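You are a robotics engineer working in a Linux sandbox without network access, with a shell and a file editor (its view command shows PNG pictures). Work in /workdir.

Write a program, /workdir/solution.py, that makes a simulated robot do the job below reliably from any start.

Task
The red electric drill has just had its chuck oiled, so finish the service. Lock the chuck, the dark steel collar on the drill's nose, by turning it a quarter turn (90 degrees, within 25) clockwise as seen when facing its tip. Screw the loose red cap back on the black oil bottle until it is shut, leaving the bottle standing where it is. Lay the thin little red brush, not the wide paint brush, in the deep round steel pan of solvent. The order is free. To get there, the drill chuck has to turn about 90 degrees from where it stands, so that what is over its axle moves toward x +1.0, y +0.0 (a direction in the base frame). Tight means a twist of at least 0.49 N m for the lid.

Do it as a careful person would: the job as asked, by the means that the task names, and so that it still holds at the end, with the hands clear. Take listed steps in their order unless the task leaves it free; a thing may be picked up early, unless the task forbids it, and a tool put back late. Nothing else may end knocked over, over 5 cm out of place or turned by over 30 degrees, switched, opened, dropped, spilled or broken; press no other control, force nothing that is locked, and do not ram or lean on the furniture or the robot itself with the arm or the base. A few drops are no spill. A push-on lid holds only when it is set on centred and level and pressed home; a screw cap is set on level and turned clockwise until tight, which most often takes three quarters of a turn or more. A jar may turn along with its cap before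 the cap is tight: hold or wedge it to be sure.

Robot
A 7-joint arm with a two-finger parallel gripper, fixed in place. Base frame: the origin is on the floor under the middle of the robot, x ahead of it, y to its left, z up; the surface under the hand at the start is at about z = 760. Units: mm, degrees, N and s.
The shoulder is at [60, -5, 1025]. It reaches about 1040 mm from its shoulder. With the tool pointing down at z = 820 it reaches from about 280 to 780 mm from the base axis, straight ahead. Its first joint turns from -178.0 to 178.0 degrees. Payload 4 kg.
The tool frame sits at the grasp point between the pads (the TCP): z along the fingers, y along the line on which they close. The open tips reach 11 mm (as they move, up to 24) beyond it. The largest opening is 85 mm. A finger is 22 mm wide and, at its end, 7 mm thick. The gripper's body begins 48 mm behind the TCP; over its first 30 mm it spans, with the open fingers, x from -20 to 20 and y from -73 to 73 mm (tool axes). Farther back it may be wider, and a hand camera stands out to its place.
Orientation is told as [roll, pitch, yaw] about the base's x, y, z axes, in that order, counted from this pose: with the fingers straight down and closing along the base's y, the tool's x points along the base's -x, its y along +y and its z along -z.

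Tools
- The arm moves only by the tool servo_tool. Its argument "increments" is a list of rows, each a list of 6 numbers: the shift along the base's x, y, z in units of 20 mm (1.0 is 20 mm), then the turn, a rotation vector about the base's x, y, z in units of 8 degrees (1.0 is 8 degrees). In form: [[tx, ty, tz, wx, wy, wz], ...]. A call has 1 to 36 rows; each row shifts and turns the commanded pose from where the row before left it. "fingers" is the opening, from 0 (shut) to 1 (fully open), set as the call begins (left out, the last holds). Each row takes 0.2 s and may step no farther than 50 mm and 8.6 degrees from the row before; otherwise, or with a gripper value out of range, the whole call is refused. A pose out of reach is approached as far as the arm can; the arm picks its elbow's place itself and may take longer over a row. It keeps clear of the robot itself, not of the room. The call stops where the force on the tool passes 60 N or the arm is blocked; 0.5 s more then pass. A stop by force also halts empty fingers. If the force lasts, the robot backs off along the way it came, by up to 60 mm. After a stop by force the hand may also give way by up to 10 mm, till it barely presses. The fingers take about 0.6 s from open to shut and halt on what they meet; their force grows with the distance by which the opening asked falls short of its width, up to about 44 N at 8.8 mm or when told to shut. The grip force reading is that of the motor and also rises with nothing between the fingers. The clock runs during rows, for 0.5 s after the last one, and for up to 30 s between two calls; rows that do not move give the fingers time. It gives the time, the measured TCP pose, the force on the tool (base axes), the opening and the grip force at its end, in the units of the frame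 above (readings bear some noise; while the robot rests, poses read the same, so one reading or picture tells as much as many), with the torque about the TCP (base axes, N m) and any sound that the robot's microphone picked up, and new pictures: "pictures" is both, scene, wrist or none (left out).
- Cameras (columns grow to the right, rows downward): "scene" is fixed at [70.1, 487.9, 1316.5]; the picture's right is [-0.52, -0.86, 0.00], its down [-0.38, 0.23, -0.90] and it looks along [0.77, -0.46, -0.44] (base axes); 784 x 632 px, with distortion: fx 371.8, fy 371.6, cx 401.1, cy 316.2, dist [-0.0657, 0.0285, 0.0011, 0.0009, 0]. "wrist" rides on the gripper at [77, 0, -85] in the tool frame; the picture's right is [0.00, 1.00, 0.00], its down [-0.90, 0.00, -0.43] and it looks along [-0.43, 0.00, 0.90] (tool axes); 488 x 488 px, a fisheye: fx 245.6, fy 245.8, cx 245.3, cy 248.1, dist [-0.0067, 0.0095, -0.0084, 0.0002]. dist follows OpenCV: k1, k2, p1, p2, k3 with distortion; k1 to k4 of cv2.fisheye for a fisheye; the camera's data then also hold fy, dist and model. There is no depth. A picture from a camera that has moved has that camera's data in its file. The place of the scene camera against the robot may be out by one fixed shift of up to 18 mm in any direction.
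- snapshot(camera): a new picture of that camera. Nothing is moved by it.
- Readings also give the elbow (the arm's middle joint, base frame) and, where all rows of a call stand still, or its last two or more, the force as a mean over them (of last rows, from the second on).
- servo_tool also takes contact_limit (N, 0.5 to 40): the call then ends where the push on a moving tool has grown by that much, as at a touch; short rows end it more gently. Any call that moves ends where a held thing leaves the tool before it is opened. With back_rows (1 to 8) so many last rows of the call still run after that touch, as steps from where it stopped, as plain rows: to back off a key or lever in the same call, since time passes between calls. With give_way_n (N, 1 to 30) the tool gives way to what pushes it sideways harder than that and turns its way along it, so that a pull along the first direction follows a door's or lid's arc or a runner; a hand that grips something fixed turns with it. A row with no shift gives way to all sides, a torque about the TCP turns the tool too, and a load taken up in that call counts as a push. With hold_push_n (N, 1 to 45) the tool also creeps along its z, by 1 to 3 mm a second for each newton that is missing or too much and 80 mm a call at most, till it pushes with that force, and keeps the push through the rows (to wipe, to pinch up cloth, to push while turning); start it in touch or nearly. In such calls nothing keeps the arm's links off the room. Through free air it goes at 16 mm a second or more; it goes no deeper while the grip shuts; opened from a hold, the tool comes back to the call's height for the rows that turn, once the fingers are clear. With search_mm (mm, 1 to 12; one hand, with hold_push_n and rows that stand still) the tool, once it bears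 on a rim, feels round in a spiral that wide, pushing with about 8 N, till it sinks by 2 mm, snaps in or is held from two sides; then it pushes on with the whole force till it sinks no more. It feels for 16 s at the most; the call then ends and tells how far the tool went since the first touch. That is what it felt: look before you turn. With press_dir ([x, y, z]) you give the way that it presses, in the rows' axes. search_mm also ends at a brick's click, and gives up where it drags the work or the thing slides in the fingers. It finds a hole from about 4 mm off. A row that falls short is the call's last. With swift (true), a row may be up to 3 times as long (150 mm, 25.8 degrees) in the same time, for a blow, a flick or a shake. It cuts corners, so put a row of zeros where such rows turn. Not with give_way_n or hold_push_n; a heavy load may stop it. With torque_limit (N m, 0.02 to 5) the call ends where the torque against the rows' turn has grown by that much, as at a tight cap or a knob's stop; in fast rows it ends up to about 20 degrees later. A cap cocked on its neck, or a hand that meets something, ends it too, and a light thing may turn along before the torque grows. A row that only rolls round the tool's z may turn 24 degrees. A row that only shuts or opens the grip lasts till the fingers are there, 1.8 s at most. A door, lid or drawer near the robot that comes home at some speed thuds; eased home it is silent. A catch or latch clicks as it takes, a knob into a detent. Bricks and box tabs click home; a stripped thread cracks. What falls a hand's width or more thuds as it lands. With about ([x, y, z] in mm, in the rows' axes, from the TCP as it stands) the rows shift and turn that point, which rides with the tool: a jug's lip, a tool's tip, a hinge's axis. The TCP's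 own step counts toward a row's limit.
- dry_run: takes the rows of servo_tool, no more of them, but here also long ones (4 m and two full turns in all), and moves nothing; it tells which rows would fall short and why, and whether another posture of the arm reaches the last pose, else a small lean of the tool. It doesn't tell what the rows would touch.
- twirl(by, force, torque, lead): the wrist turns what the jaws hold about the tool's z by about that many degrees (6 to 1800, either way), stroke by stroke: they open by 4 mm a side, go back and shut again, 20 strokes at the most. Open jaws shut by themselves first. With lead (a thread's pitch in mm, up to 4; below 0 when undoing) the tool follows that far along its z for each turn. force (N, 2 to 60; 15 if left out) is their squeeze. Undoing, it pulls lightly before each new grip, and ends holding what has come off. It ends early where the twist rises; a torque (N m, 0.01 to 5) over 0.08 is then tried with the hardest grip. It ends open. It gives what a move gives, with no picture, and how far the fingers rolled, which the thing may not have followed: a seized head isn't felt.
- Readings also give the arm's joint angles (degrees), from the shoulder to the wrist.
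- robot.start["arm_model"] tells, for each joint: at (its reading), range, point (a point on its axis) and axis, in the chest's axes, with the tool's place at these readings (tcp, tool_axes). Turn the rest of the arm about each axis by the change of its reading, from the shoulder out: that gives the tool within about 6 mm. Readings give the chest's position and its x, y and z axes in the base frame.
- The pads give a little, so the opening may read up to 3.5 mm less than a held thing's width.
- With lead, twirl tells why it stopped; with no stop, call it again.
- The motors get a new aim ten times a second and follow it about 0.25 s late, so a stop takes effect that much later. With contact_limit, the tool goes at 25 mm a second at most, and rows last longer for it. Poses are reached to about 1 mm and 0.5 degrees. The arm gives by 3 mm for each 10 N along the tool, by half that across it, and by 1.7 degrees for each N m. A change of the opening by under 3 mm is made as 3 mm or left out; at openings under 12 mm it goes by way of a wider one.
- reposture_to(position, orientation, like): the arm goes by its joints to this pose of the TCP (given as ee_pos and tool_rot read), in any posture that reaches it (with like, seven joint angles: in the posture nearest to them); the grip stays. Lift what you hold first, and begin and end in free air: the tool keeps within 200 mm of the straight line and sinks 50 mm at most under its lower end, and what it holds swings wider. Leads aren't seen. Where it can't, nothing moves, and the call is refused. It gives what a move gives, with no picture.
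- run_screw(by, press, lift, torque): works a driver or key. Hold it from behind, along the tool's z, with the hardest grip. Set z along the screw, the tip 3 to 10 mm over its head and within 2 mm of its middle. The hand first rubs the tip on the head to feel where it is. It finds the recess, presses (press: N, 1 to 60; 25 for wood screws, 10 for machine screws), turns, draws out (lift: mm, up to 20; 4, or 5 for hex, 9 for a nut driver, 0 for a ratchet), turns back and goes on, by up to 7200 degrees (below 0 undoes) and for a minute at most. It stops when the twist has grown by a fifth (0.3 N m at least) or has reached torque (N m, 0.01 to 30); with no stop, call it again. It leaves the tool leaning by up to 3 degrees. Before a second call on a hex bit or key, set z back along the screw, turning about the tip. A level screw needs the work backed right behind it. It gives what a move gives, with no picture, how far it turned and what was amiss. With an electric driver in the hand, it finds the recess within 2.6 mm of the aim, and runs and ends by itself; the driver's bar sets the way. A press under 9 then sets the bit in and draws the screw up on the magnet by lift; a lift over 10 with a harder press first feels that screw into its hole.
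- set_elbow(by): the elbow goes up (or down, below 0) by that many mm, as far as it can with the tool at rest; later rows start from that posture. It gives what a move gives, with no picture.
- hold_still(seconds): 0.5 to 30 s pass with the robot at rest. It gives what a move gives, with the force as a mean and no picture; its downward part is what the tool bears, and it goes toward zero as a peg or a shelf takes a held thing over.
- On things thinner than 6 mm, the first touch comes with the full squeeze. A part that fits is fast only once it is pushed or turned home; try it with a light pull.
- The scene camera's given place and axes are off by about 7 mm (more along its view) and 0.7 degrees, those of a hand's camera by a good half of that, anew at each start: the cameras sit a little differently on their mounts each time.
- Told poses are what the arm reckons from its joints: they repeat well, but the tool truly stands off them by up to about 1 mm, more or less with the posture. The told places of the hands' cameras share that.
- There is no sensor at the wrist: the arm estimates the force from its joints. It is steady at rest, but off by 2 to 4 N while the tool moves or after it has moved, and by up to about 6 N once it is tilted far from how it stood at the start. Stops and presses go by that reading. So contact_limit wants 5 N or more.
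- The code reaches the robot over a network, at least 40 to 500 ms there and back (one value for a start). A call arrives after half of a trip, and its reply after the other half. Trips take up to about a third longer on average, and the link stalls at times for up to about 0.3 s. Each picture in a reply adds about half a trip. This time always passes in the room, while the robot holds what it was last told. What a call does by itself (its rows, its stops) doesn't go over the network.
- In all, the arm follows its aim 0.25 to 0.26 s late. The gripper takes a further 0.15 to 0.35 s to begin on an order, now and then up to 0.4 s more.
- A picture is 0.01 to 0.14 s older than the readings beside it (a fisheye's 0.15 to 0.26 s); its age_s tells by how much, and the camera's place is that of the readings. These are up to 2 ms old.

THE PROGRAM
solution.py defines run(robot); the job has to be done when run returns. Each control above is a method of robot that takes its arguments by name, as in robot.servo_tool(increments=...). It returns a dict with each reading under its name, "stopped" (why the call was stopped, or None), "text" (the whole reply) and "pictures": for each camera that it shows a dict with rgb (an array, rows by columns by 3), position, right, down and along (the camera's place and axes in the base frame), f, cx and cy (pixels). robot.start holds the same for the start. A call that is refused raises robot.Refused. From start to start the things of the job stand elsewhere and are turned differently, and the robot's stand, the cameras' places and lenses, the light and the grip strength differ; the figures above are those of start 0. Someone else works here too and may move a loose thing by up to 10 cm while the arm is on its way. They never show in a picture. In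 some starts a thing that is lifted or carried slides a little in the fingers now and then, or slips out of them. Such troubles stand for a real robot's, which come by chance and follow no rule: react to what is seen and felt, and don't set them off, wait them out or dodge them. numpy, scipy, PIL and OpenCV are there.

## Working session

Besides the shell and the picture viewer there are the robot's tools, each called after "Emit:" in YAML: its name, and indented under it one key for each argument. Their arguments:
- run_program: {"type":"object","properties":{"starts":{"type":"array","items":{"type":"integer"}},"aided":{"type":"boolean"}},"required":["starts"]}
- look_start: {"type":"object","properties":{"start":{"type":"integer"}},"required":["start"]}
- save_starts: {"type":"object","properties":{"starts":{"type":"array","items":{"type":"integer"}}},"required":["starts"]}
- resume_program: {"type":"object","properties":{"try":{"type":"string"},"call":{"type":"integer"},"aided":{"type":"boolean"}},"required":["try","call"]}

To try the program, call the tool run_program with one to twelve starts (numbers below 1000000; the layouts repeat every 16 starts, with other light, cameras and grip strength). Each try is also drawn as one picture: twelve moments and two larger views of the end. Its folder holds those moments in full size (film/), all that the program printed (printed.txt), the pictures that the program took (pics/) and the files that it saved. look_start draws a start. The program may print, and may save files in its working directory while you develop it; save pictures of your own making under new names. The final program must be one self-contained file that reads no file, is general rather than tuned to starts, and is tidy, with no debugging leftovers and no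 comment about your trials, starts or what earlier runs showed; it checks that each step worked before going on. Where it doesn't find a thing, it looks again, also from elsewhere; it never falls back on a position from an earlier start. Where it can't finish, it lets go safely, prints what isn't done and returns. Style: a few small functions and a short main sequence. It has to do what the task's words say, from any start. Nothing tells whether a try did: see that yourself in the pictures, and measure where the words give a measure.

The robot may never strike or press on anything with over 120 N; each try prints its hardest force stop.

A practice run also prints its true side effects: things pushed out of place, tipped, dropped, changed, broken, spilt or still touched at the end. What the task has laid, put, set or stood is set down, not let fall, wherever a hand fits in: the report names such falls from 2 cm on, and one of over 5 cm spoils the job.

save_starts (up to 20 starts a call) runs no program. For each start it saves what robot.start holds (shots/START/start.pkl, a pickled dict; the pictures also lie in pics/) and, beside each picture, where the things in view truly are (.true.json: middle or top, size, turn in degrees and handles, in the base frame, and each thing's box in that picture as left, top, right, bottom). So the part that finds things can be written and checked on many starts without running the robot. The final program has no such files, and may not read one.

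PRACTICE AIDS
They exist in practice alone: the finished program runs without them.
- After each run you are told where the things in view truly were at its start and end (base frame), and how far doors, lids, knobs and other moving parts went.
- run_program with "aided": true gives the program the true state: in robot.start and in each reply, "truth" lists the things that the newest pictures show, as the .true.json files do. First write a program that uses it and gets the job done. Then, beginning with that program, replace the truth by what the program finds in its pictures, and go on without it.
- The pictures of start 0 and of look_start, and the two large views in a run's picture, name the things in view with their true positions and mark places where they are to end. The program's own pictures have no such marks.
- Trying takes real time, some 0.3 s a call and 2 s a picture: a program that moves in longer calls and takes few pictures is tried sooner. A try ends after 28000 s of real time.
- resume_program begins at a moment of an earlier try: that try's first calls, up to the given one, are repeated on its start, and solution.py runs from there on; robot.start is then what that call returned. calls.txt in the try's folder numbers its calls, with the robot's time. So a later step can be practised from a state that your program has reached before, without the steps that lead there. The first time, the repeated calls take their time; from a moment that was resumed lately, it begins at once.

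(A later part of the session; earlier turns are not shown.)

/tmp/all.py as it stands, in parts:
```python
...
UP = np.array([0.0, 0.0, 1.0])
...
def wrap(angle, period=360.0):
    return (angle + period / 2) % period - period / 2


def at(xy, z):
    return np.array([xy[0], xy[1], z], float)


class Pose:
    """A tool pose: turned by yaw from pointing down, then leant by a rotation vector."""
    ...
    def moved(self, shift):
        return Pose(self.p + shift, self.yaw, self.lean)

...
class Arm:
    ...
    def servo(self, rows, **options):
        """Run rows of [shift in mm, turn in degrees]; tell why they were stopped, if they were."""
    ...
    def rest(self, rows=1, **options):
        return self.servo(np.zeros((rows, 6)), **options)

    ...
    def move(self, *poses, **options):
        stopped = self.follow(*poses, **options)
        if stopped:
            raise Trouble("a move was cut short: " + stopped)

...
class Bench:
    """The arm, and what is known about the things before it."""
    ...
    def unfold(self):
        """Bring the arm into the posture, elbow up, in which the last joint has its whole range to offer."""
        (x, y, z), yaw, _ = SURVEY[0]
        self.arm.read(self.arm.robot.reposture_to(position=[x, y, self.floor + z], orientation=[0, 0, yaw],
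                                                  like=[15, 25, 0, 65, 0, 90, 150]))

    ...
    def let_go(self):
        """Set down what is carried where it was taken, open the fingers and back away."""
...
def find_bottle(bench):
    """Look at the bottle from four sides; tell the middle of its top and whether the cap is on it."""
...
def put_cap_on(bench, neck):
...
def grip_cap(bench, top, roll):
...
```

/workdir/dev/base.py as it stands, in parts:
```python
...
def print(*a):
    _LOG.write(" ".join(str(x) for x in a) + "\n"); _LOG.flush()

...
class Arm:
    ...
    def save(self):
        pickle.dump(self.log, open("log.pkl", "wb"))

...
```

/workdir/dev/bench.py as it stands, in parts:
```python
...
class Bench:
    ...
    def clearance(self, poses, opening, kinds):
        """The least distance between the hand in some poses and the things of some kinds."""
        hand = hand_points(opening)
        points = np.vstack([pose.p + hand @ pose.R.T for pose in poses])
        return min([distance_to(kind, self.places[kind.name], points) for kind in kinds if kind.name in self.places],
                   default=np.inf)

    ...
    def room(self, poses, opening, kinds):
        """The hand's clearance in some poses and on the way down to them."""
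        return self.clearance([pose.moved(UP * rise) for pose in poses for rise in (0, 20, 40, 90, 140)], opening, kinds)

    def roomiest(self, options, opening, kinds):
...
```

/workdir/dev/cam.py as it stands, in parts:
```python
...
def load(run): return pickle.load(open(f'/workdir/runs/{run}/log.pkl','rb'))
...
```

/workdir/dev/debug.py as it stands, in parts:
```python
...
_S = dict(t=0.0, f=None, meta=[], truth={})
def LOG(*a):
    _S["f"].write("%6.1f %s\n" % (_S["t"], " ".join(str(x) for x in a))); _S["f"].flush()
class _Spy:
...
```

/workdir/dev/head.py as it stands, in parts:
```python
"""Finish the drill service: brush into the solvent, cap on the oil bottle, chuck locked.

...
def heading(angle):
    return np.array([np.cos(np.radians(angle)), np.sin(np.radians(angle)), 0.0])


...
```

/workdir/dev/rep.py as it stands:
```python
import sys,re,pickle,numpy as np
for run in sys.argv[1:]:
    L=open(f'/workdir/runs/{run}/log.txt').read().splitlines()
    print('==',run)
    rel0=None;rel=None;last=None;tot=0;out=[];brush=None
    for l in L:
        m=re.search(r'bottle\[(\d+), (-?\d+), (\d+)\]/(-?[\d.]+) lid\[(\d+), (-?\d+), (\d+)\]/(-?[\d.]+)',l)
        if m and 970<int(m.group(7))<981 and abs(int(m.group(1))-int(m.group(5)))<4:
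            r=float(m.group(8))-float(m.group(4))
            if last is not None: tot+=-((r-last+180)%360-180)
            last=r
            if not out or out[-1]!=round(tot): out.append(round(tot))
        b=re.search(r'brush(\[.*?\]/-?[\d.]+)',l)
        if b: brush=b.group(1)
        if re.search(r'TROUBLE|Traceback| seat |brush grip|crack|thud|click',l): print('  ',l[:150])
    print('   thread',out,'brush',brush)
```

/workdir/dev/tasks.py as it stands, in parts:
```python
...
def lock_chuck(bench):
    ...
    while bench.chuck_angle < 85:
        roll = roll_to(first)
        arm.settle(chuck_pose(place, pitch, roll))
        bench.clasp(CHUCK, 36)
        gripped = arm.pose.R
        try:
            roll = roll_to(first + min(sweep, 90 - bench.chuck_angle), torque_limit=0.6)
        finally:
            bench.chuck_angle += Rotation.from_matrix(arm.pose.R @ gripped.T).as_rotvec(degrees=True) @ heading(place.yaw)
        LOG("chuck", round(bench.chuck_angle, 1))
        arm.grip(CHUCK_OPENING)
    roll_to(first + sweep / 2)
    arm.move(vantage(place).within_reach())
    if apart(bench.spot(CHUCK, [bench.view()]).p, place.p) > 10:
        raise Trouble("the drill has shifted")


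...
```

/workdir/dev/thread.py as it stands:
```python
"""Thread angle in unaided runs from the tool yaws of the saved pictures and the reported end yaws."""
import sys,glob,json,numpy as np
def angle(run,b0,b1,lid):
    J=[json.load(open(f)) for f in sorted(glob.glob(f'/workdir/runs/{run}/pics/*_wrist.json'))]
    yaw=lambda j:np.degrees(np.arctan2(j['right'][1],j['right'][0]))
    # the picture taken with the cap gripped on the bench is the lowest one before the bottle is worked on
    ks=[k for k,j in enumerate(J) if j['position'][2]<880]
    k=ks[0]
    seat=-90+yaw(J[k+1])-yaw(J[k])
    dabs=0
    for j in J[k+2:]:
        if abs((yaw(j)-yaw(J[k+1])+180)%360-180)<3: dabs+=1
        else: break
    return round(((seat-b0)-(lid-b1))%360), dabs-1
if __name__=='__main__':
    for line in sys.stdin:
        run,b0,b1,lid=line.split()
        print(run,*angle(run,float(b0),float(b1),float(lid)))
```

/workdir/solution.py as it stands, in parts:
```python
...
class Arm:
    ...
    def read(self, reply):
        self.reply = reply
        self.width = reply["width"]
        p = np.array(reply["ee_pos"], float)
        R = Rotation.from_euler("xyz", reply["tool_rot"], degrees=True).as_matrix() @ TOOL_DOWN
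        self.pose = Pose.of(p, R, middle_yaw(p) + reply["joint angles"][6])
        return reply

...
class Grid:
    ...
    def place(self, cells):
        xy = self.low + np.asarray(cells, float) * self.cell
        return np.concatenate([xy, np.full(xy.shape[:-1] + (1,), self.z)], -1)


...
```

```bash
cd /workdir; for r in 007_start1 007_start17 007_start33 007_start49 007_start65 007_start81; do echo == $r; grep "^#" runs/$r/printed.txt | cut -c1-200; done; echo; for r in runs/01[456]_*; do echo -n "$(basename $r) stops: $(grep "torque_limit': 0.8" $r/log.txt | grep -c stopped) g=$(grep "torque_limit': 0.8" $r/log.txt | head -1 | sed 's/.* g \([0-9.]*\).*/\1/') "; python3 dev/rep.py $(basename $r) | grep thread | sed 's/.*192,\|.*193,\|.*191,//; s/brush.*//'; done
```

```text
== 007_start1
== 007_start17
== 007_start33
== 007_start49
== 007_start65
== 007_start81

014_start0 stops: 0 g=44.6  240, 257, 256, 258, 259, 260, 259, 260, 259] 
014_start12 stops: 0 g=43.8  241, 255, 257, 256, 258, 257, 258] 
014_start14 stops: 0 g=29.7  239, 253, 252, 253, 257, 258] 
014_start2 stops: 0 g=43.8  240, 256, 257, 260, 263, 264] 
014_start3 stops: 0 g=42.7    thread [0, 47, 95, 143, 189, 238, 256, 257, 258, 257, 258] 
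014_start5 stops: 0 g=36.0  240, 255, 254, 255, 256, 255, 256] 
014_start6 stops: 0 g=41.5  240, 257, 258, 259, 258, 259] 
014_start9 stops: 0 g=33.1  241, 256, 257, 258] 
015_start16 stops: 0 g=37.3  241, 254, 255, 256] 
015_start18 stops: 0 g=43.0  241, 256, 257, 258, 259, 260, 259] 
015_start19 stops: 0 g=43.9  240, 255, 258, 260, 261, 262, 261] 
015_start20 stops: 0 g=43.5    thread [0, 48, 97, 145, 194, 242, 256, 259, 260] 
015_start21 stops: 0 g=30.0  239, 255, 256, 257] 
015_start22 stops: 0 g=43.6  239, 256, 255, 256, 257, 258, 257] 
015_start23 stops: 0 g=35.6  241, 255, 254, 255, 258, 259] 
015_start24 stops: 0 g=33.1    thread [0, 47, 96, 144, 190, 239, 269, 270, 271, 272] 
015_start26 stops: 0 g=30.1  240, 255, 254, 255, 254, 255] 
015_start27 stops: 0 g=38.8  242, 255, 256, 257] 
015_start29 stops: 0 g=27.1  241, 255, 256, 255, 256] 
015_start31 stops: 0 g=39.0  241, 255, 257, 258, 257] 
016_start18 stops: 0 g=42.8  241, 259, 258, 261, 262, 263, 262, 263] 
016_start19 stops: 0 g=43.2  240, 256, 257, 258, 257, 258] 
016_start21 stops: 0 g=29.8  241, 255, 257, 256, 258, 257, 258, 257, 258] 
016_start29 stops: 0 g=27.5  240, 254, 255, 257, 259, 258] 
```

```bash
cd /workdir; ls runs/007_start17; for r in 007_start1 007_start17 007_start33 007_start49 007_start65 007_start81; do echo == $r; cat runs/$r/*.txt | grep "^#\|^set\|^run\|^t " | cut -c1-170; done; sed -n 1,40p dev/base.py | cut -c1-160
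```

```text
calls.txt
film
film.png
log.txt
pics
printed.txt
solution.py
== 007_start1
# N 18 sp 12 bottle yaw -27.0
# set t23 z988.0 yaw8.0 F[-2.2, -0.8, 9.7] Tz0.16 w38.8 g39 B[615, 203] -27 rel317
# run t30 z985.8 yaw152.4 F[1.0, -0.1, 8.5] Tz0.12 w38.8 g39 B[616, 203] -30 rel104
# t t32 z985.3 yaw116.7 F[0.4, 0.0, 17.4] Tz0.43 w38.8 g40 B[616, 203] -30 rel68
# t t35 z985.2 yaw80.8 F[1.4, -0.9, 19.7] Tz0.23 w38.8 g40 B[617, 201] -61 rel64
# t t38 z985.0 yaw44.9 F[0.4, -0.7, 17.1] Tz0.34 w38.8 g39 B[616, 202] -95 rel62
== 007_start17
# N 18 sp 4 bottle yaw -27.0
# set t34 z992.1 yaw7.9 F[-1.0, -1.4, 8.9] Tz0.21 w38.8 g42 B[615, 203] -28 rel316
# run t41 z989.6 yaw152.3 F[-0.4, 0.1, 9.4] Tz0.11 w38.8 g41 B[615, 202] -28 rel101
# t t44 z989.0 yaw116.9 F[-1.1, -0.9, 18.0] Tz0.46 w38.8 g41 B[616, 203] -30 rel68
# t t48 z989.0 yaw80.8 F[-0.1, -1.9, 17.5] Tz0.35 w38.8 g41 B[616, 201] -61 rel63
# t t51 z988.9 yaw44.7 F[0.7, -1.0, 15.6] Tz0.37 w38.8 g41 B[616, 202] -95 rel61
== 007_start33
# N 32 sp 23 bottle yaw -27.0
# set t31 z1007.6 yaw7.7 F[-2.8, 0.2, 9.8] Tz-0.04 w38.8 g33 B[615, 203] -27 rel315
# run t37 z990.3 yaw151.8 F[0.1, 0.5, 9.5] Tz-0.07 w38.8 g33 B[616, 204] -31 rel104
# t t40 z989.6 yaw105.8 F[-7.6, -0.6, 32.6] Tz-0.06 w38.8 g33 B[616, 204] -31 rel58
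# t t42 z988.3 yaw60.0 F[-0.1, 0.1, 28.9] Tz0.00 w38.8 g33 B[619, 205] -40 rel22
# t t45 z985.0 yaw14.3 F[-1.3, 0.3, 30.9] Tz0.38 w39.2 g33 B[620, 205] -79 rel20
== 007_start49
# N 18 sp 23 bottle yaw -27.0
# set t27 z992.6 yaw8.3 F[-2.8, -1.4, 11.0] Tz0.12 w38.9 g38 B[615, 203] -27 rel315
# run t34 z990.7 yaw152.6 F[-3.1, -0.9, 8.8] Tz0.11 w39.2 g38 B[615, 203] -28 rel101
# t t36 z990.1 yaw107.0 F[-0.2, -2.0, 18.3] Tz0.17 w39.2 g38 B[617, 202] -38 rel65
# t t39 z989.8 yaw60.9 F[-1.3, -1.9, 18.7] Tz0.29 w38.9 g38 B[617, 203] -80 rel62
# t t42 z989.3 yaw15.2 F[-1.1, 0.0, 21.2] Tz0.31 w38.9 g38 B[617, 203] -123 rel61
== 007_start65
# N 18 sp 12 bottle yaw -27.0
# set t22 z1005.3 yaw8.1 F[0.5, -0.7, 9.7] Tz-0.13 w38.7 g36 B[615, 203] -27 rel317
# run t29 z987.9 yaw152.0 F[2.0, -0.4, 9.6] Tz-0.09 w38.7 g35 B[615, 204] -30 rel104
# t t31 z987.5 yaw115.9 F[-1.4, -1.8, 19.0] Tz-0.04 w38.7 g36 B[615, 204] -30 rel68
# t t33 z987.0 yaw80.5 F[-0.6, -0.2, 17.3] Tz0.19 w38.7 g36 B[616, 205] -33 rel35
# t t36 z986.7 yaw44.2 F[-1.8, -0.5, 17.4] Tz0.17 w38.7 g35 B[617, 205] -65 rel31
== 007_start81
# N 25 sp 12 bottle yaw -27.0
# set t25 z989.0 yaw8.1 F[-1.3, 0.1, 8.5] Tz0.06 w38.9 g37 B[615, 203] -27 rel317
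# run t31 z986.3 yaw152.2 F[0.8, 1.6, 10.7] Tz-0.06 w38.9 g37 B[615, 203] -27 rel101
# t t33 z985.8 yaw116.6 F[-4.0, -1.3, 24.1] Tz0.24 w38.9 g37 B[616, 203] -29 rel68
# t t36 z984.6 yaw80.8 F[-1.2, -4.2, 23.2] Tz0.24 w38.9 g36 B[617, 203] -57 rel61
# t t38 z983.5 yaw44.5 F[2.2, -2.4, 21.5] Tz0.29 w38.9 g37 B[617, 203] -91 rel61
import pickle
import numpy as np
import cv2
from scipy.spatial.transform import Rotation as Rot

_LOG = open("log.txt", "w")
def print(*a):
    _LOG.write(" ".join(str(x) for x in a) + "\n"); _LOG.flush()

R0 = np.diag([-1.0, 1.0, -1.0])

def rot_of(rpy):
    return Rot.from_euler("xyz", rpy, degrees=True).as_matrix() @ R0

class Arm:
    def __init__(self, robot):
        self.robot = robot
        self.log = []
        self.take(robot.start, "start")
    def take(self, r, tag=""):
        self.r = r
        self.p = np.array(r["ee_pos"], float)
        self.R = rot_of(r["tool_rot"])
        self.log.append((tag, r))
        print(tag, "t", r["time_s"], "p", r["ee_pos"], "r", r["tool_rot"], "F", r["contact_force"], "T", r["torque"], "w", r["width"], r["gripper_force"], "q7",
        return r
    def rows(self, p, R, step=45.0, turn=8.0):
        d = np.asarray(p, float) - self.p
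        w = Rot.from_matrix(R @ self.R.T).as_rotvec(degrees=True)
        n = int(max(1, np.ceil(np.linalg.norm(d) / step), np.ceil(np.linalg.norm(w) / turn)))
        return [list(np.r_[d / 20, w / 8] / n)] * n
    def go(self, p, R=None, step=45.0, turn=8.0, tag="go", **kw):
        rows = self.rows(p, self.R if R is None else R, step, turn)
        while len(rows) > 36:
            self.take(self.robot.servo_tool(increments=rows[:36], **{k: v for k, v in kw.items() if k != "pictures"}), tag)
            rows = rows[36:]
        return self.take(self.robot.servo_tool(increments=rows, **kw), tag)
    def still(self, n=1, tag="still", **kw):
        return self.take(self.robot.servo_tool(increments=[[0] * 6] * n, **kw), tag)
    def save(self):
```

```bash
cd /workdir; ls shots | tr '\n' ' '; python3 - <<'EOF'
import json,glob
seen=set()
for f in sorted(glob.glob('/workdir/shots/*/pics/*.true.json')+glob.glob('/workdir/shots/*/*.true.json')):
    d=json.load(open(f))
    L=d if isinstance(d,list) else d.get('things',d)
    for t in L:
        if t['name'] not in seen or ('cylinder' in t['name'] and 'scene' in f):
            seen.add(t['name']); print(f.split('/')[3],{k:v for k,v in t.items() if k!='box'})
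EOF
cat dev/build.sh
```

```text
0 1 10 11 12 13 14 15 2 3 4 5 6 7 8 9 0 {'name': 'drill chuck', 'centre': [650.0, 381.0, 793.0], 'moves': 'turns', 'axis': [0.0, -1.0, 0.0], 'pivot': [650.0, 427.0, 793.0], 'now': -0.0, 'shut_open': [0.0, 360.0]}
0 {'name': 'motor oil bottle', 'centre': [647.0, 230.0, 871.0], 'size': [117.0, 58.0, 223.0], 'yaw': 16.0, 'tilt': 0, 'foot_top_z': [760.0, 983.0]}
0 {'name': 'small grease brush', 'centre': [392.0, 156.0, 765.0], 'size': [161.0, 16.0, 10.0], 'yaw': 169.0, 'tilt': 0, 'foot_top_z': [760.0, 770.0]}
0 {'name': 'parts wash pan', 'centre': [620.0, -160.0, 798.0], 'size': [240.0, 234.0, 76.0], 'yaw': -24.0, 'tilt': 0, 'foot_top_z': [760.0, 836.0]}
1 {'name': 'lid', 'centre': [420.0, 380.0, 771.0], 'size': [40.0, 40.0, 22.0], 'yaw': -90.0, 'tilt': 0, 'foot_top_z': [760.0, 782.0]}
#!/bin/bash
# build.sh [final]
cd /workdir/dev
cat head.py arm.py camera.py fit.py find.py bench.py tasks.py > /tmp/all.py
if [ "$1" = final ]; then grep -v '^\s*LOG(' /tmp/all.py > ../solution.py; else cat /tmp/all.py debug.py $EXTRA > ../solution.py; fi
python3 -m py_compile ../solution.py && wc -l ../solution.py
```

```bash
cd /workdir; python3 - <<'EOF'
from PIL import Image
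import glob
fs=sorted(glob.glob('/workdir/runs/017_start101/pics/*wrist.png'))[:6]
im=Image.new('RGB',(976,488))
im.paste(Image.open(fs[2]),(0,0)); im.paste(Image.open(fs[1]),(488,0)); im.save('/tmp/a.png')
EOF
```

```text
(no output)
```

View /tmp/a.png

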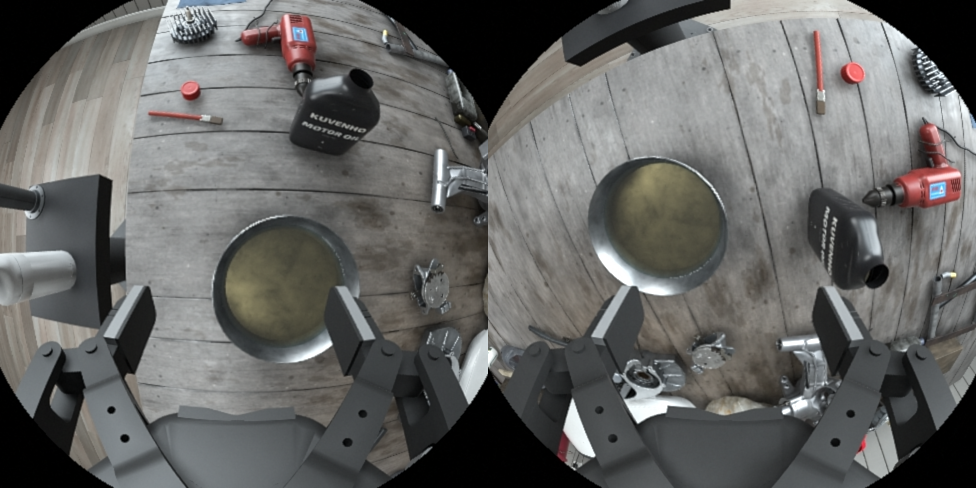

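```bash
cd /workdir; cat > dev/x4.py <<'EOF'

def run(robot):
    _S["f"] = open("log.txt", "w"); robot = _Spy(robot)
    bench = Bench(robot); arm = bench.arm
    def st(tag):
        T = {t["name"]: t for t in arm.reply.get("truth", [])}
        b, l, c = T.get("motor oil bottle"), T.get("lid"), T.get("drill chuck")
        LOG("#", tag, "yaw %.1f z %.1f Fz %.0f Tz %.2f" % (arm.pose.yaw, arm.pose.p[2], arm.reply["contact_force"][2], arm.reply["torque"][2]), b and l and (b["centre"], b["yaw"], (l["yaw"] - b["yaw"]) % 360), c and c["centre"])
    try:
        bench.unfold()
        top, capped = find_bottle(bench)
        put_cap_on(bench, top)
        top, capped = find_bottle(bench)
        grip_cap(bench, top, 150)
        arm.rest(4, hold_push_n=15, pictures="wrist"); st("seat")
        arm.servo([[0, 0, 0, 0, 0, -12]] * 19, hold_push_n=15)
        arm.rest(6, hold_push_n=2, pictures="wrist"); st("run")
        chuck = bench.places["chuck"].p
        yaw = _S["truth"]["motor oil bottle"]["yaw"]
        here = arm.pose
        goal = Pose(at((chuck[0] + 42, chuck[1] - 36 - 29 - 3), here.p[2]), here.yaw - wrap(yaw, 180))
        arm.move(here.moved(UP * 12), step=4); st("lift")
        arm.move(goal.moved(UP * 12), step=6)
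        arm.move(goal, step=3)
        arm.rest(6, hold_push_n=20, pictures="wrist"); st("down")
        for i in range(60):
            arm.servo([[0, 0, 0, 0, 0, -1]], hold_push_n=20, pictures="wrist"); st("step")
            if abs(arm.reply["torque"][2]) > 1.2: break
        for i in range(25):
            arm.servo([[0, 0, 0, 0, 0, 1]], hold_push_n=20, pictures="wrist"); st("back")
        bench.let_go()
    except Exception:
        LOG(traceback.format_exc())
EOF
EXTRA=x4.py dev/build.sh
```

```text
1034 ../solution.py
```

Emit:
run_program:
  starts: [101]
  aided: true

```text
start 101: the program ran to its end; ended at 221 s after 171 calls; force stops 0; side effects: none; picture: runs/018_start101/film.png
truly, at the start (base frame, mm): drill chuck middle [600.0, 381.0, 793.0], turned to -0.0 degrees (shut 0.0, open 360.0); motor oil bottle middle [627.0, 270.0, 871.0], turned -10.0 degrees; small grease brush middle [360.0, 319.0, 765.0], turned -13.0 degrees; parts wash pan middle [553.0, -14.0, 798.0], turned -75.0 degrees; lid middle [370.0, 380.0, 771.0], turned -90.0 degrees; spark plug middle [350.0, 600.0, 810.0], turned -70.0 degrees; cylinder head middle [350.0, 600.0, 782.0], turned -70.0 degrees
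truly, at the end (base frame, mm): drill chuck middle [606.0, 388.0, 793.0], turned to -0.4 degrees (shut 0.0, open 360.0); motor oil bottle middle [645.0, 317.0, 871.0], turned -6.0 degrees; small grease brush middle [360.0, 319.0, 765.0], turned -13.0 degrees; parts wash pan middle [553.0, -14.0, 798.0], turned -75.0 degrees; lid middle [645.0, 317.0, 976.0], turned 54.0 degrees; electric drill middle [552.0, 508.0, 793.0], turned -87.0 degrees; drill trigger middle [553.0, 539.0, 777.0], slid to -0.0 (shut 0.0, open 6.0); black wire offcut middle [540.0, 570.0, 785.0]; dark grey wire offcut middle [510.0, 575.0, 781.0]
truly, parts that move: drill chuck turns from 0 (shut) to 360 (open) degrees: -0 at the start, -0.4 to -0 on the way, -0.4 at the end; drill trigger slides from 0 (shut) to 6 (open) mm: -0 at the start, -0 to -0 on the way, -0 at the end; roller lever turns from 0 (shut) to 18 (open) degrees: 0.1 at the start, 0.1 to 0.1 on the way, 0.1 at the end; lever roller turns from 0 (shut) to 360 (open) degrees: 0.1 at the start, 0.1 to 0.1 on the way, 0.1 at the end; selector wheel turns from -36 (shut) to 36 (open) degrees: 0 at the start, 0 to 0 on the way, 0 at the end
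```

```bash
cd /workdir; r=$(ls -d runs/*_start101 | tail -1); grep " # \|Trace\|Error\|Trouble" $r/log.txt | cut -c10-140 | sed 's/\.0\([],)]\)/\1/g; s/step yaw//'
```

```text
seat yaw -4.7 z 991.0 Fz 15 Tz -0.04 ([627, 270, 871], -10, 314) [600, 381, 793]
run yaw -232.6 z 988.7 Fz 3 Tz -0.09 ([628, 270, 872], -12, 89) [600, 381, 793]
lift yaw -232.7 z 996.0 Fz -9 Tz -0.18 ([628, 269, 879], -11, 88) [600, 381, 793]
down yaw -220.4 z 988.9 Fz 12 Tz 0.02 ([642, 315, 872], 1, 88) [600, 381, 793]
 -221.3 z 988.8 Fz 11 Tz 0.09 ([642, 315, 872], 1, 87) [600, 381, 793]
 -222.1 z 988.8 Fz 12 Tz 0.14 ([642, 315, 872], 1, 86) [600, 381, 793]
 -223.6 z 988.8 Fz 11 Tz 0.05 ([642, 315, 872], 1, 85) [600, 381, 793]
 -224.5 z 988.3 Fz 12 Tz 0.03 ([642, 316, 872], 0, 85) [600, 381, 793]
 -225.3 z 988.4 Fz 10 Tz 0.03 ([642, 316, 872], 0, 84) [600, 381, 793]
 -226.4 z 988.3 Fz 11 Tz -0.01 ([642, 316, 871], 0, 83) [600, 381, 793]
 -227.2 z 988.2 Fz 12 Tz 0.03 ([642, 316, 872], 0, 82) [600, 381, 793]
 -228.6 z 988.2 Fz 11 Tz 0.02 ([642, 316, 871], 0, 81) [600, 381, 793]
 -229.4 z 988.2 Fz 11 Tz -0.03 ([642, 316, 872], 0, 80) [600, 381, 793]
 -230.3 z 988.1 Fz 10 Tz -0.03 ([642, 316, 872], 0, 79) [600, 381, 793]
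 -231.3 z 988.1 Fz 11 Tz 0.00 ([642, 316, 871], -1, 79) [600, 381, 793]
 -232.3 z 988.1 Fz 12 Tz 0.05 ([642, 316, 872], -1, 78) [600, 381, 793]
 -233.2 z 988.0 Fz 11 Tz 0.02 ([642, 316, 871], -1, 78) [600, 381, 793]
 -234.1 z 988.0 Fz 10 Tz -0.09 ([643, 316, 871], -1, 77) [600, 381, 793]
 -235.4 z 988.0 Fz 12 Tz -0.06 ([643, 316, 871], -1, 75) [600, 381, 793]
 -236.2 z 988.2 Fz 11 Tz -0.02 ([643, 316, 872], -1, 75) [600, 381, 793]
 -237.1 z 988.2 Fz 12 Tz 0.00 ([643, 316, 872], -1, 74) [600, 381, 793]
 -238.0 z 988.2 Fz 11 Tz 0.01 ([643, 316, 872], -1, 73) [600, 381, 793]
 -239.1 z 988.1 Fz 12 Tz -0.01 ([643, 316, 872], -1, 72) [600, 381, 793]
 -240.3 z 988.1 Fz 11 Tz 0.06 ([643, 316, 871], -2, 72) [600, 381, 793]
 -241.0 z 988.1 Fz 12 Tz 0.02 ([643, 316, 871], -2, 71) [600, 381, 793]
 -242.1 z 988.0 Fz 12 Tz -0.01 ([643, 316, 872], -3, 71) [600, 381, 793]
 -243.2 z 987.9 Fz 11 Tz 0.11 ([643, 316, 871], -3, 70) [600, 381, 793]
 -244.3 z 987.9 Fz 11 Tz 0.07 ([644, 316, 871], -4, 70) [600, 381, 793]
 -245.3 z 987.9 Fz 13 Tz -0.04 ([644, 316, 872], -5, 70) [600, 381, 793]
 -246.1 z 987.7 Fz 12 Tz 0.02 ([644, 315, 871], -5, 69) [600, 381, 793]
 -247.4 z 987.9 Fz 12 Tz -0.03 ([644, 315, 872], -6, 69) [600, 381, 793]
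 -248.2 z 987.9 Fz 12 Tz 0.00 ([644, 314, 871], -7, 69) [600, 381, 793]
 -248.9 z 987.8 Fz 11 Tz 0.04 ([644, 314, 871], -7, 68) [600, 381, 793]
 -250.1 z 987.8 Fz 12 Tz 0.00 ([644, 314, 871], -8, 68) [600, 381, 793]
 -251.1 z 987.8 Fz 11 Tz -0.03 ([643, 314, 872], -9, 68) [600, 381, 793]
 -252.4 z 987.8 Fz 12 Tz -0.05 ([643, 314, 871], -10, 68) [600, 381, 793]
 -253.5 z 987.7 Fz 12 Tz -0.10 ([643, 314, 872], -11, 68) [600, 381, 793]
 -254.4 z 987.6 Fz 12 Tz -0.09 ([643, 314, 872], -12, 68) [600, 381, 793]
 -255.2 z 987.6 Fz 12 Tz 0.04 ([643, 314, 871], -13, 68) [600, 381, 793]
 -256.1 z 987.5 Fz 13 Tz 0.11 ([643, 314, 871], -13, 67) [600, 381, 793]
 -257.0 z 987.5 Fz 10 Tz 0.11 ([643, 314, 872], -13, 66) [600, 381, 793]
 -258.0 z 987.5 Fz 12 Tz 0.15 ([643, 314, 872], -13, 66) [600, 381, 793]
 -258.9 z 987.5 Fz 11 Tz 0.16 ([643, 314, 872], -13, 65) [600, 381, 793]
 -259.8 z 987.4 Fz 12 Tz 0.07 ([643, 314, 872], -14, 65) [600, 381, 793]
 -260.9 z 987.6 Fz 11 Tz 0.23 ([643, 314, 872], -14, 64) [600, 381, 793]
 -261.7 z 987.5 Fz 12 Tz 0.28 ([643, 314, 872], -14, 63) [600, 381, 793]
 -262.4 z 987.5 Fz 11 Tz 0.31 ([643, 314, 872], -14, 63) [600, 381, 793]
 -263.7 z 987.5 Fz 12 Tz 0.42 ([643, 314, 872], -14, 61) [600, 381, 793]
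 -264.4 z 987.5 Fz 11 Tz 0.46 ([643, 314, 872], -15, 62) [600, 381, 793]
 -265.5 z 987.5 Fz 11 Tz 0.47 ([643, 314, 872], -15, 61) [600, 381, 793]
 -266.8 z 987.5 Fz 11 Tz 0.37 ([643, 313, 872], -16, 60) [601, 382, 793]
 -267.7 z 987.4 Fz 11 Tz 0.38 ([643, 313, 872], -17, 60) [601, 382, 793]
 -268.5 z 987.4 Fz 11 Tz 0.41 ([643, 313, 872], -18, 61) [601, 382, 793]
 -269.8 z 987.4 Fz 13 Tz 0.44 ([643, 313, 872], -19, 60) [602, 383, 793]
 -270.6 z 987.4 Fz 11 Tz 0.44 ([643, 312, 872], -20, 60) [602, 383, 793]
 -271.9 z 987.4 Fz 12 Tz 0.46 ([643, 312, 872], -21, 60) [602, 384, 793]
 -272.8 z 987.5 Fz 12 Tz 0.43 ([643, 312, 872], -22, 60) [603, 384, 793]
 -273.8 z 987.5 Fz 12 Tz 0.44 ([643, 312, 872], -23, 60) [603, 384, 793]
 -274.9 z 987.5 Fz 12 Tz 0.45 ([643, 312, 872], -25, 61) [604, 385, 793]
 -275.7 z 987.4 Fz 11 Tz 0.44 ([642, 312, 872], -25, 60) [604, 385, 793]
 -276.7 z 987.5 Fz 11 Tz 0.35 ([642, 312, 872], -26, 60) [604, 386, 793]
 -277.7 z 987.5 Fz 11 Tz 0.29 ([642, 312, 872], -27, 60) [605, 386, 793]
 -279.1 z 987.4 Fz 12 Tz 0.16 ([642, 312, 872], -29, 60) [606, 387, 793]
 -280.1 z 987.4 Fz 10 Tz 0.11 ([642, 312, 872], -30, 60) [606, 388, 793]
back yaw -279.7 z 987.4 Fz 11 Tz -0.26 ([642, 312, 872], -30, 61) [606, 388, 793]
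back yaw -278.9 z 987.3 Fz 12 Tz -0.23 ([642, 312, 872], -29, 60) [606, 388, 793]
back yaw -277.9 z 987.3 Fz 11 Tz -0.22 ([643, 312, 872], -28, 60) [606, 388, 793]
back yaw -276.8 z 987.4 Fz 11 Tz -0.24 ([643, 312, 872], -27, 60) [606, 388, 793]
back yaw -275.8 z 987.4 Fz 11 Tz -0.23 ([643, 312, 872], -26, 60) [606, 388, 793]
back yaw -274.9 z 987.4 Fz 11 Tz -0.19 ([644, 312, 872], -26, 61) [606, 388, 793]
back yaw -274.0 z 987.3 Fz 11 Tz -0.20 ([644, 312, 872], -25, 61) [606, 388, 793]
back yaw -272.8 z 987.3 Fz 12 Tz -0.20 ([644, 312, 872], -24, 61) [606, 388, 793]
back yaw -271.9 z 987.3 Fz 12 Tz -0.25 ([645, 312, 872], -23, 61) [606, 388, 793]
back yaw -271.0 z 987.5 Fz 11 Tz -0.26 ([645, 312, 872], -22, 61) [606, 388, 793]
back yaw -269.8 z 987.4 Fz 13 Tz -0.22 ([645, 313, 872], -21, 61) [606, 388, 793]
back yaw -268.8 z 987.4 Fz 11 Tz -0.20 ([645, 313, 872], -20, 61) [606, 388, 793]
back yaw -268.0 z 987.2 Fz 10 Tz -0.20 ([646, 313, 872], -19, 61) [606, 388, 793]
back yaw -266.6 z 987.1 Fz 12 Tz -0.19 ([646, 313, 872], -17, 60) [606, 388, 793]
back yaw -265.8 z 987.2 Fz 12 Tz -0.15 ([646, 313, 872], -16, 60) [606, 388, 793]
back yaw -265.0 z 987.2 Fz 11 Tz -0.18 ([646, 314, 872], -15, 60) [606, 388, 793]
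back yaw -263.9 z 987.3 Fz 12 Tz -0.17 ([646, 314, 872], -14, 60) [606, 388, 793]
back yaw -262.9 z 987.1 Fz 11 Tz -0.16 ([646, 315, 872], -13, 60) [606, 388, 793]
back yaw -261.8 z 987.1 Fz 12 Tz -0.15 ([647, 315, 872], -12, 61) [606, 388, 793]
back yaw -260.8 z 987.0 Fz 12 Tz -0.16 ([646, 316, 872], -11, 60) [606, 388, 793]
back yaw -260.0 z 986.9 Fz 12 Tz -0.30 ([646, 316, 871], -10, 60) [606, 388, 793]
back yaw -258.7 z 986.9 Fz 10 Tz -0.29 ([646, 316, 871], -9, 61) [606, 388, 793]
back yaw -257.7 z 987.3 Fz 12 Tz -0.25 ([645, 316, 872], -8, 61) [606, 388, 793]
back yaw -256.8 z 987.2 Fz 11 Tz -0.29 ([645, 316, 871], -7, 61) [606, 388, 793]
back yaw -255.9 z 987.2 Fz 11 Tz -0.28 ([645, 317, 871], -6, 61) [606, 388, 793]
```

```bash
cd /workdir; dev/build.sh
```

```text
1001 ../solution.py
```

Emit:
run_program:
  starts: [107]
  aided: true

```text
start 107: the program ran to its end; ended at 446 s after 247 calls; force stops 0; side effects: none; picture: runs/019_start107/film.png
truly, at the start (base frame, mm): drill chuck middle [600.0, 381.0, 793.0], turned to -0.0 degrees (shut 0.0, open 360.0); motor oil bottle middle [569.0, 182.0, 871.0], turned 168.0 degrees; small grease brush middle [447.0, -15.0, 765.0], turned -112.0 degrees; parts wash pan middle [690.0, 6.0, 798.0], turned 2.0 degrees
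truly, at the end (base frame, mm): drill chuck middle [600.0, 380.0, 793.0], turned to -94.1 degrees (shut 0.0, open 360.0); motor oil bottle middle [571.0, 180.0, 871.0], turned 169.0 degrees; parts wash pan middle [690.0, 6.0, 798.0], turned 2.0 degrees; lid middle [571.0, 180.0, 976.0], turned -27.0 degrees
truly, parts that move: drill chuck turns from 0 (shut) to 360 (open) degrees: -0 at the start, -94.1 to -0 on the way, -94.1 at the end; drill trigger slides from 0 (shut) to 6 (open) mm: -0 at the start, -0 to -0 on the way, -0 at the end; roller lever turns from 0 (shut) to 18 (open) degrees: 0.1 at the start, 0.1 to 0.1 on the way, 0.1 at the end; selector wheel turns from -36 (shut) to 36 (open) degrees: 0 at the start, 0 to 0 on the way, 0 at the end; lever roller turns from 0 (shut) to 360 (open) degrees: 0.1 at the start, 0.1 to 0.1 on the way, 0.1 at the end
The service is finished.
```

```bash
cd /workdir; r=$(ls -d runs/*_start107 | tail -1); python3 dev/rep.py $(basename $r); grep "pic \|torque_limit': 0.8" $r/log.txt | grep "lid\|torque" | cut -c1-175 | sed 's/ chuck.*//; s/{.*}//' | sed -n 5,60p
```

```text
== 019_start107
     98.9 seat 0 [-0.5  0.  25.6] 35.6
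    104.1 seat 1 [-0.3  0.  25.8] 14.7
    108.8 seat 2 [-0.2  0.  25.9] 14.7
    113.4 seat 3 [-0.3  0.  25.5] 15.2
    119.2 seat 4 [-0.1  0.  25.6] -0.5
    407.0 brush grip [447.3 -14.5 783.2] 248 0 56
   thread [0, 48, 96, 143, 191, 239, 255, 257, 256, 257, 258] brush [690, 4, 769]/-120.0
  47.9   [25] pic 7 bottle[569, 182, 871]/168.0 lid[370, 380, 771]/-90.0
  53.4   [28] pic 8 bottle[569, 182, 871]/168.0 lid[370, 380, 771]/-90.0
  59.0   [31] pic 9 bottle[569, 182, 871]/168.0 lid[370, 380, 771]/-90.0
  67.2   [35] pic 10 bottle[569, 182, 871]/168.0 lid[370, 380, 771]/-90.0
  88.9   [48] pic 11 bottle[569, 182, 871]/168.0 lid[371, 380, 771]/-90.0
  95.4   [51] pic 12 bottle[569, 182, 871]/168.0 lid[596, 169, 1020]/-130.0
  98.9   [54] pic 13 bottle[569, 182, 871]/168.0 lid[569, 182, 1015]/-130.0
 104.1   [57] pic 14 bottle[569, 182, 871]/168.0 lid[568, 183, 994]/-130.0
 108.8   [60] pic 15 bottle[569, 182, 871]/168.0 lid[568, 182, 994]/-130.0
 113.4   [63] pic 16 bottle[569, 182, 871]/168.0 lid[569, 181, 994]/-130.0
 119.2   [66] pic 17 bottle[570, 182, 871]/168.0 lid[570, 182, 978]/-130.0
 125.5   [71] pic 18 bottle[570, 182, 871]/168.0 lid[570, 182, 978]/-130.0
 131.1   [74] pic 19 bottle[570, 182, 871]/168.0 lid[570, 182, 978]/-130.0
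 136.7   [77] pic 20 bottle[570, 182, 871]/168.0 lid[570, 182, 978]/-130.0
 142.2   [80] pic 21 bottle[570, 182, 871]/168.0 lid[570, 182, 978]/-130.0
 167.7   [92] pic 22 bottle[570, 182, 871]/168.0 lid[570, 182, 978]/-130.0
 172.5   [94] 4  p [569.9, 182.2, 992.3] [0.2, -0.1, -58.1] F [-6.3, -2.7, 25.6] Tz -0.08 w 39.8 g 33.1 j7 97.9  
 175.8   [97] pic 23 bottle[570, 183, 871]/168.0 lid[570, 183, 978]/-178.0
 180.6   [99] 4  p [569.3, 182.2, 991.7] [0.1, 0.2, -106.1] F [-4.6, -2.2, 25.1] Tz -0.08 w 39.4 g 32.7 j7 54.4  
 183.8   [102] pic 24 bottle[570, 183, 872]/167.0 lid[570, 183, 977]/133.0
 188.5   [104] 4  p [569.4, 184.3, 991.1] [-0.1, 0.8, -154.2] F [-5.6, 0.0, 27.1] Tz -0.12 w 39.4 g 32.6 j7 10.6  
 191.8   [107] pic 25 bottle[570, 184, 872]/165.0 lid[570, 184, 977]/84.0
 196.5   [109] 4  p [569.7, 184.3, 990.8] [-0.7, 0.8, 157.7] F [-3.7, 1.3, 24.8] Tz -0.03 w 39.4 g 32.8 j7 -33.1  
 199.8   [112] pic 26 bottle[571, 184, 872]/165.0 lid[571, 183, 977]/36.0
 204.5   [114] 4  p [570.0, 184.0, 990.3] [-0.8, 0.1, 109.7] F [-3.9, 2.0, 25.3] Tz -0.09 w 39.4 g 32.6 j7 -76.5  
 207.7   [117] pic 27 bottle[570, 183, 872]/165.0 lid[570, 182, 976]/-12.0
 212.5   [119] 4  p [571.5, 181.3, 989.1] [-0.7, -0.3, 62.1] F [-1.9, -0.6, 26.8] Tz 0.12 w 39.4 g 32.4 j7 -119.2  
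 215.7   [122] pic 28 bottle[571, 180, 872]/134.0 lid[571, 180, 976]/-59.0
 219.6   [125] pic 29 bottle[570, 180, 872]/170.0 lid[570, 181, 976]/-23.0
 224.4   [127] 4  p [573.1, 182.6, 987.2] [-0.8, -0.9, 50.2] F [1.6, -0.7, 26.1] Tz 0.17 w 39.8 g 32.4 j7 -130.2  
 227.7   [130] pic 30 bottle[571, 181, 871]/127.0 lid[571, 181, 976]/-68.0
 231.8   [133] pic 31 bottle[571, 181, 872]/171.0 lid[571, 182, 976]/-24.0
 236.5   [135] 4  p [571.6, 182.9, 984.4] [-0.6, -0.6, 46.4] F [-0.2, -0.4, 23.4] Tz 0.09 w 39.8 g 32.5 j7 -134.1  
 239.9   [138] pic 32 bottle[570, 181, 872]/128.0 lid[570, 181, 976]/-66.0
 244.0   [141] pic 33 bottle[570, 181, 872]/168.0 lid[570, 181, 976]/-26.0
 251.1   [146] pic 34 bottle[570, 181, 871]/169.0 lid[570, 181, 976]/-26.0
 256.6   [149] pic 35 bottle[570, 181, 871]/169.0 lid[570, 181, 976]/-26.0
 262.2   [152] pic 36 bottle[570, 181, 871]/169.0 lid[570, 181, 976]/-26.0
 267.8   [155] pic 37 bottle[570, 181, 871]/169.0 lid[570, 181, 976]/-26.0
 291.3   [166] pic 38 bottle[570, 181, 871]/169.0 lid[570, 181, 976]/-26.0
 296.1   [168] 4  p [572.3, 179.5, 986.1] [-0.7, 0.0, 87.5] F [-0.5, -1.4, 23.6] Tz 0.05 w 38.6 g 31.5 j7 -96.9  
 299.4   [171] pic 39 bottle[571, 180, 872]/127.0 lid[570, 180, 976]/-68.0
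 303.5   [174] pic 40 bottle[570, 180, 872]/170.0 lid[570, 180, 976]/-25.0
 308.8   [176] 4  p [572.3, 179.3, 984.5] [-0.8, -0.1, 81.6] F [-0.6, -1.9, 25.5] Tz 0.12 w 38.6 g 31.4 j7 -102.6  
 312.1   [179] pic 41 bottle[571, 179, 871]/125.0 lid[571, 179, 976]/-71.0
 316.2   [182] pic 42 bottle[571, 180, 871]/169.0 lid[571, 180, 976]/-27.0
 324.0   [187] pic 43 bottle[571, 180, 871]/169.0 lid[571, 180, 976]/-27.0
 329.6   [190] pic 44 bottle[571, 180, 871]/169.0 lid[571, 180, 976]/-27.0
 335.1   [193] pic 45 bottle[571, 180, 871]/169.0 lid[571, 180, 976]/-27.0
 340.6   [196] pic 46 bottle[571, 180, 871]/169.0 lid[571, 180, 976]/-27.0
 349.2   [200] pic 47 bottle[571, 180, 871]/169.0 lid[571, 180, 976]/-27.0
 390.9   [224] pic 48 bottle[571, 180, 871]/169.0 lid[571, 180, 976]/-27.0
 398.9   [227] pic 49 bottle[571, 180, 871]/169.0 lid[571, 180, 976]/-27.0
 407.0   [231] pic 50 bottle[571, 180, 871]/169.0 lid[571, 180, 976]/-27.0
 424.6   [238] pic 51 bottle[571, 180, 871]/169.0 lid[571, 180, 976]/-27.0
 441.5   [246] pic 52 bottle[571, 180, 871]/169.0 lid[571, 180, 976]/-27.0
```

```bash
cd /workdir; python3 dev/thread.py <<'EOF'
019_start107 168 169 -27
017_start107 168 167 -30
EOF
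python3 - <<'EOF'
import glob,json,numpy as np
for run in ('019_start107','017_start107'):
    F=sorted(glob.glob(f'/workdir/runs/{run}/pics/*_wrist.json'))
    F=[f for f in F if 'true' not in f]
    J=[json.load(open(f)) for f in F]
    print(run,[(f[-14:-11],round(float(np.degrees(np.arctan2(j['right'][1],j['right'][0]))),1),round(j['position'][2])) for f,j in list(zip(F,J))[10:19]])
EOF
```

```text
019_start107 251 5
017_start107 253 2
019_start107 [('040', 64.5, 1120), ('045', 20.7, 945), ('061', 111.2, 870), ('065', 64.5, 1118), ('068', 64.9, 1113), ('072', 64.4, 1092), ('076', 64.9, 1092), ('080', 64.9, 1093), ('083', 64.4, 1077)]
017_start107 [('040', 64.8, 1119), ('045', 20.8, 945), ('066', 110.7, 869), ('070', 65.0, 1119), ('073', 64.8, 1113), ('077', 64.8, 1076), ('083', 64.4, 1119), ('087', -25.0, 1118), ('090', -115.3, 1119)]
```

```bash
cd /workdir; python3 - <<'EOF'
import re
p='dev/bench.py'; s=open(p).read()
a="""        return self.clearance([pose.moved(UP * rise) for pose in poses for rise in (0, 20, 40, 90, 140)], opening, kinds)
"""
b="""        way = [pose.moved(UP * rise) for pose in poses for rise in (0, 20, 40, 90, 140)]
        return self.clearance(way, opening, kinds)
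"""
assert a in s; open(p,'w').write(s.replace(a,b))
p='dev/tasks.py'; s=open(p).read()
a="""            bench.chuck_angle += Rotation.from_matrix(arm.pose.R @ gripped.T).as_rotvec(degrees=True) @ heading(place.yaw)
"""
b="""            rolled = Rotation.from_matrix(arm.pose.R @ gripped.T).as_rotvec(degrees=True)
            bench.chuck_angle += rolled @ heading(place.yaw)
"""
assert a in s; open(p,'w').write(s.replace(a,b))
p='dev/head.py'; s=open(p).read()
a='"""Finish the drill service: brush into the solvent, cap on the oil bottle, chuck locked.'
b='"""Finish the drill service: cap on the oil bottle, chuck locked, brush into the solvent.'
assert a in s; open(p,'w').write(s.replace(a,b))
EOF
dev/build.sh final; awk 'length>120{print FILENAME": "FNR": "length}' solution.py; diff solution.py dev/final_v1.py; cp solution.py dev/final_v2.py
```

```text
957 ../solution.py
1c1
< """Finish the drill service: cap on the oil bottle, chuck locked, brush into the solvent.
---
> """Finish the drill service: brush into the solvent, cap on the oil bottle, chuck locked.
612,613c612
<         way = [pose.moved(UP * rise) for pose in poses for rise in (0, 20, 40, 90, 140)]
<         return self.clearance(way, opening, kinds)
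---
>         return self.clearance([pose.moved(UP * rise) for pose in poses for rise in (0, 20, 40, 90, 140)], opening, kinds)
858,859c857
<             rolled = Rotation.from_matrix(arm.pose.R @ gripped.T).as_rotvec(degrees=True)
<             bench.chuck_angle += rolled @ heading(place.yaw)
---
>             bench.chuck_angle += Rotation.from_matrix(arm.pose.R @ gripped.T).as_rotvec(degrees=True) @ heading(place.yaw)
```

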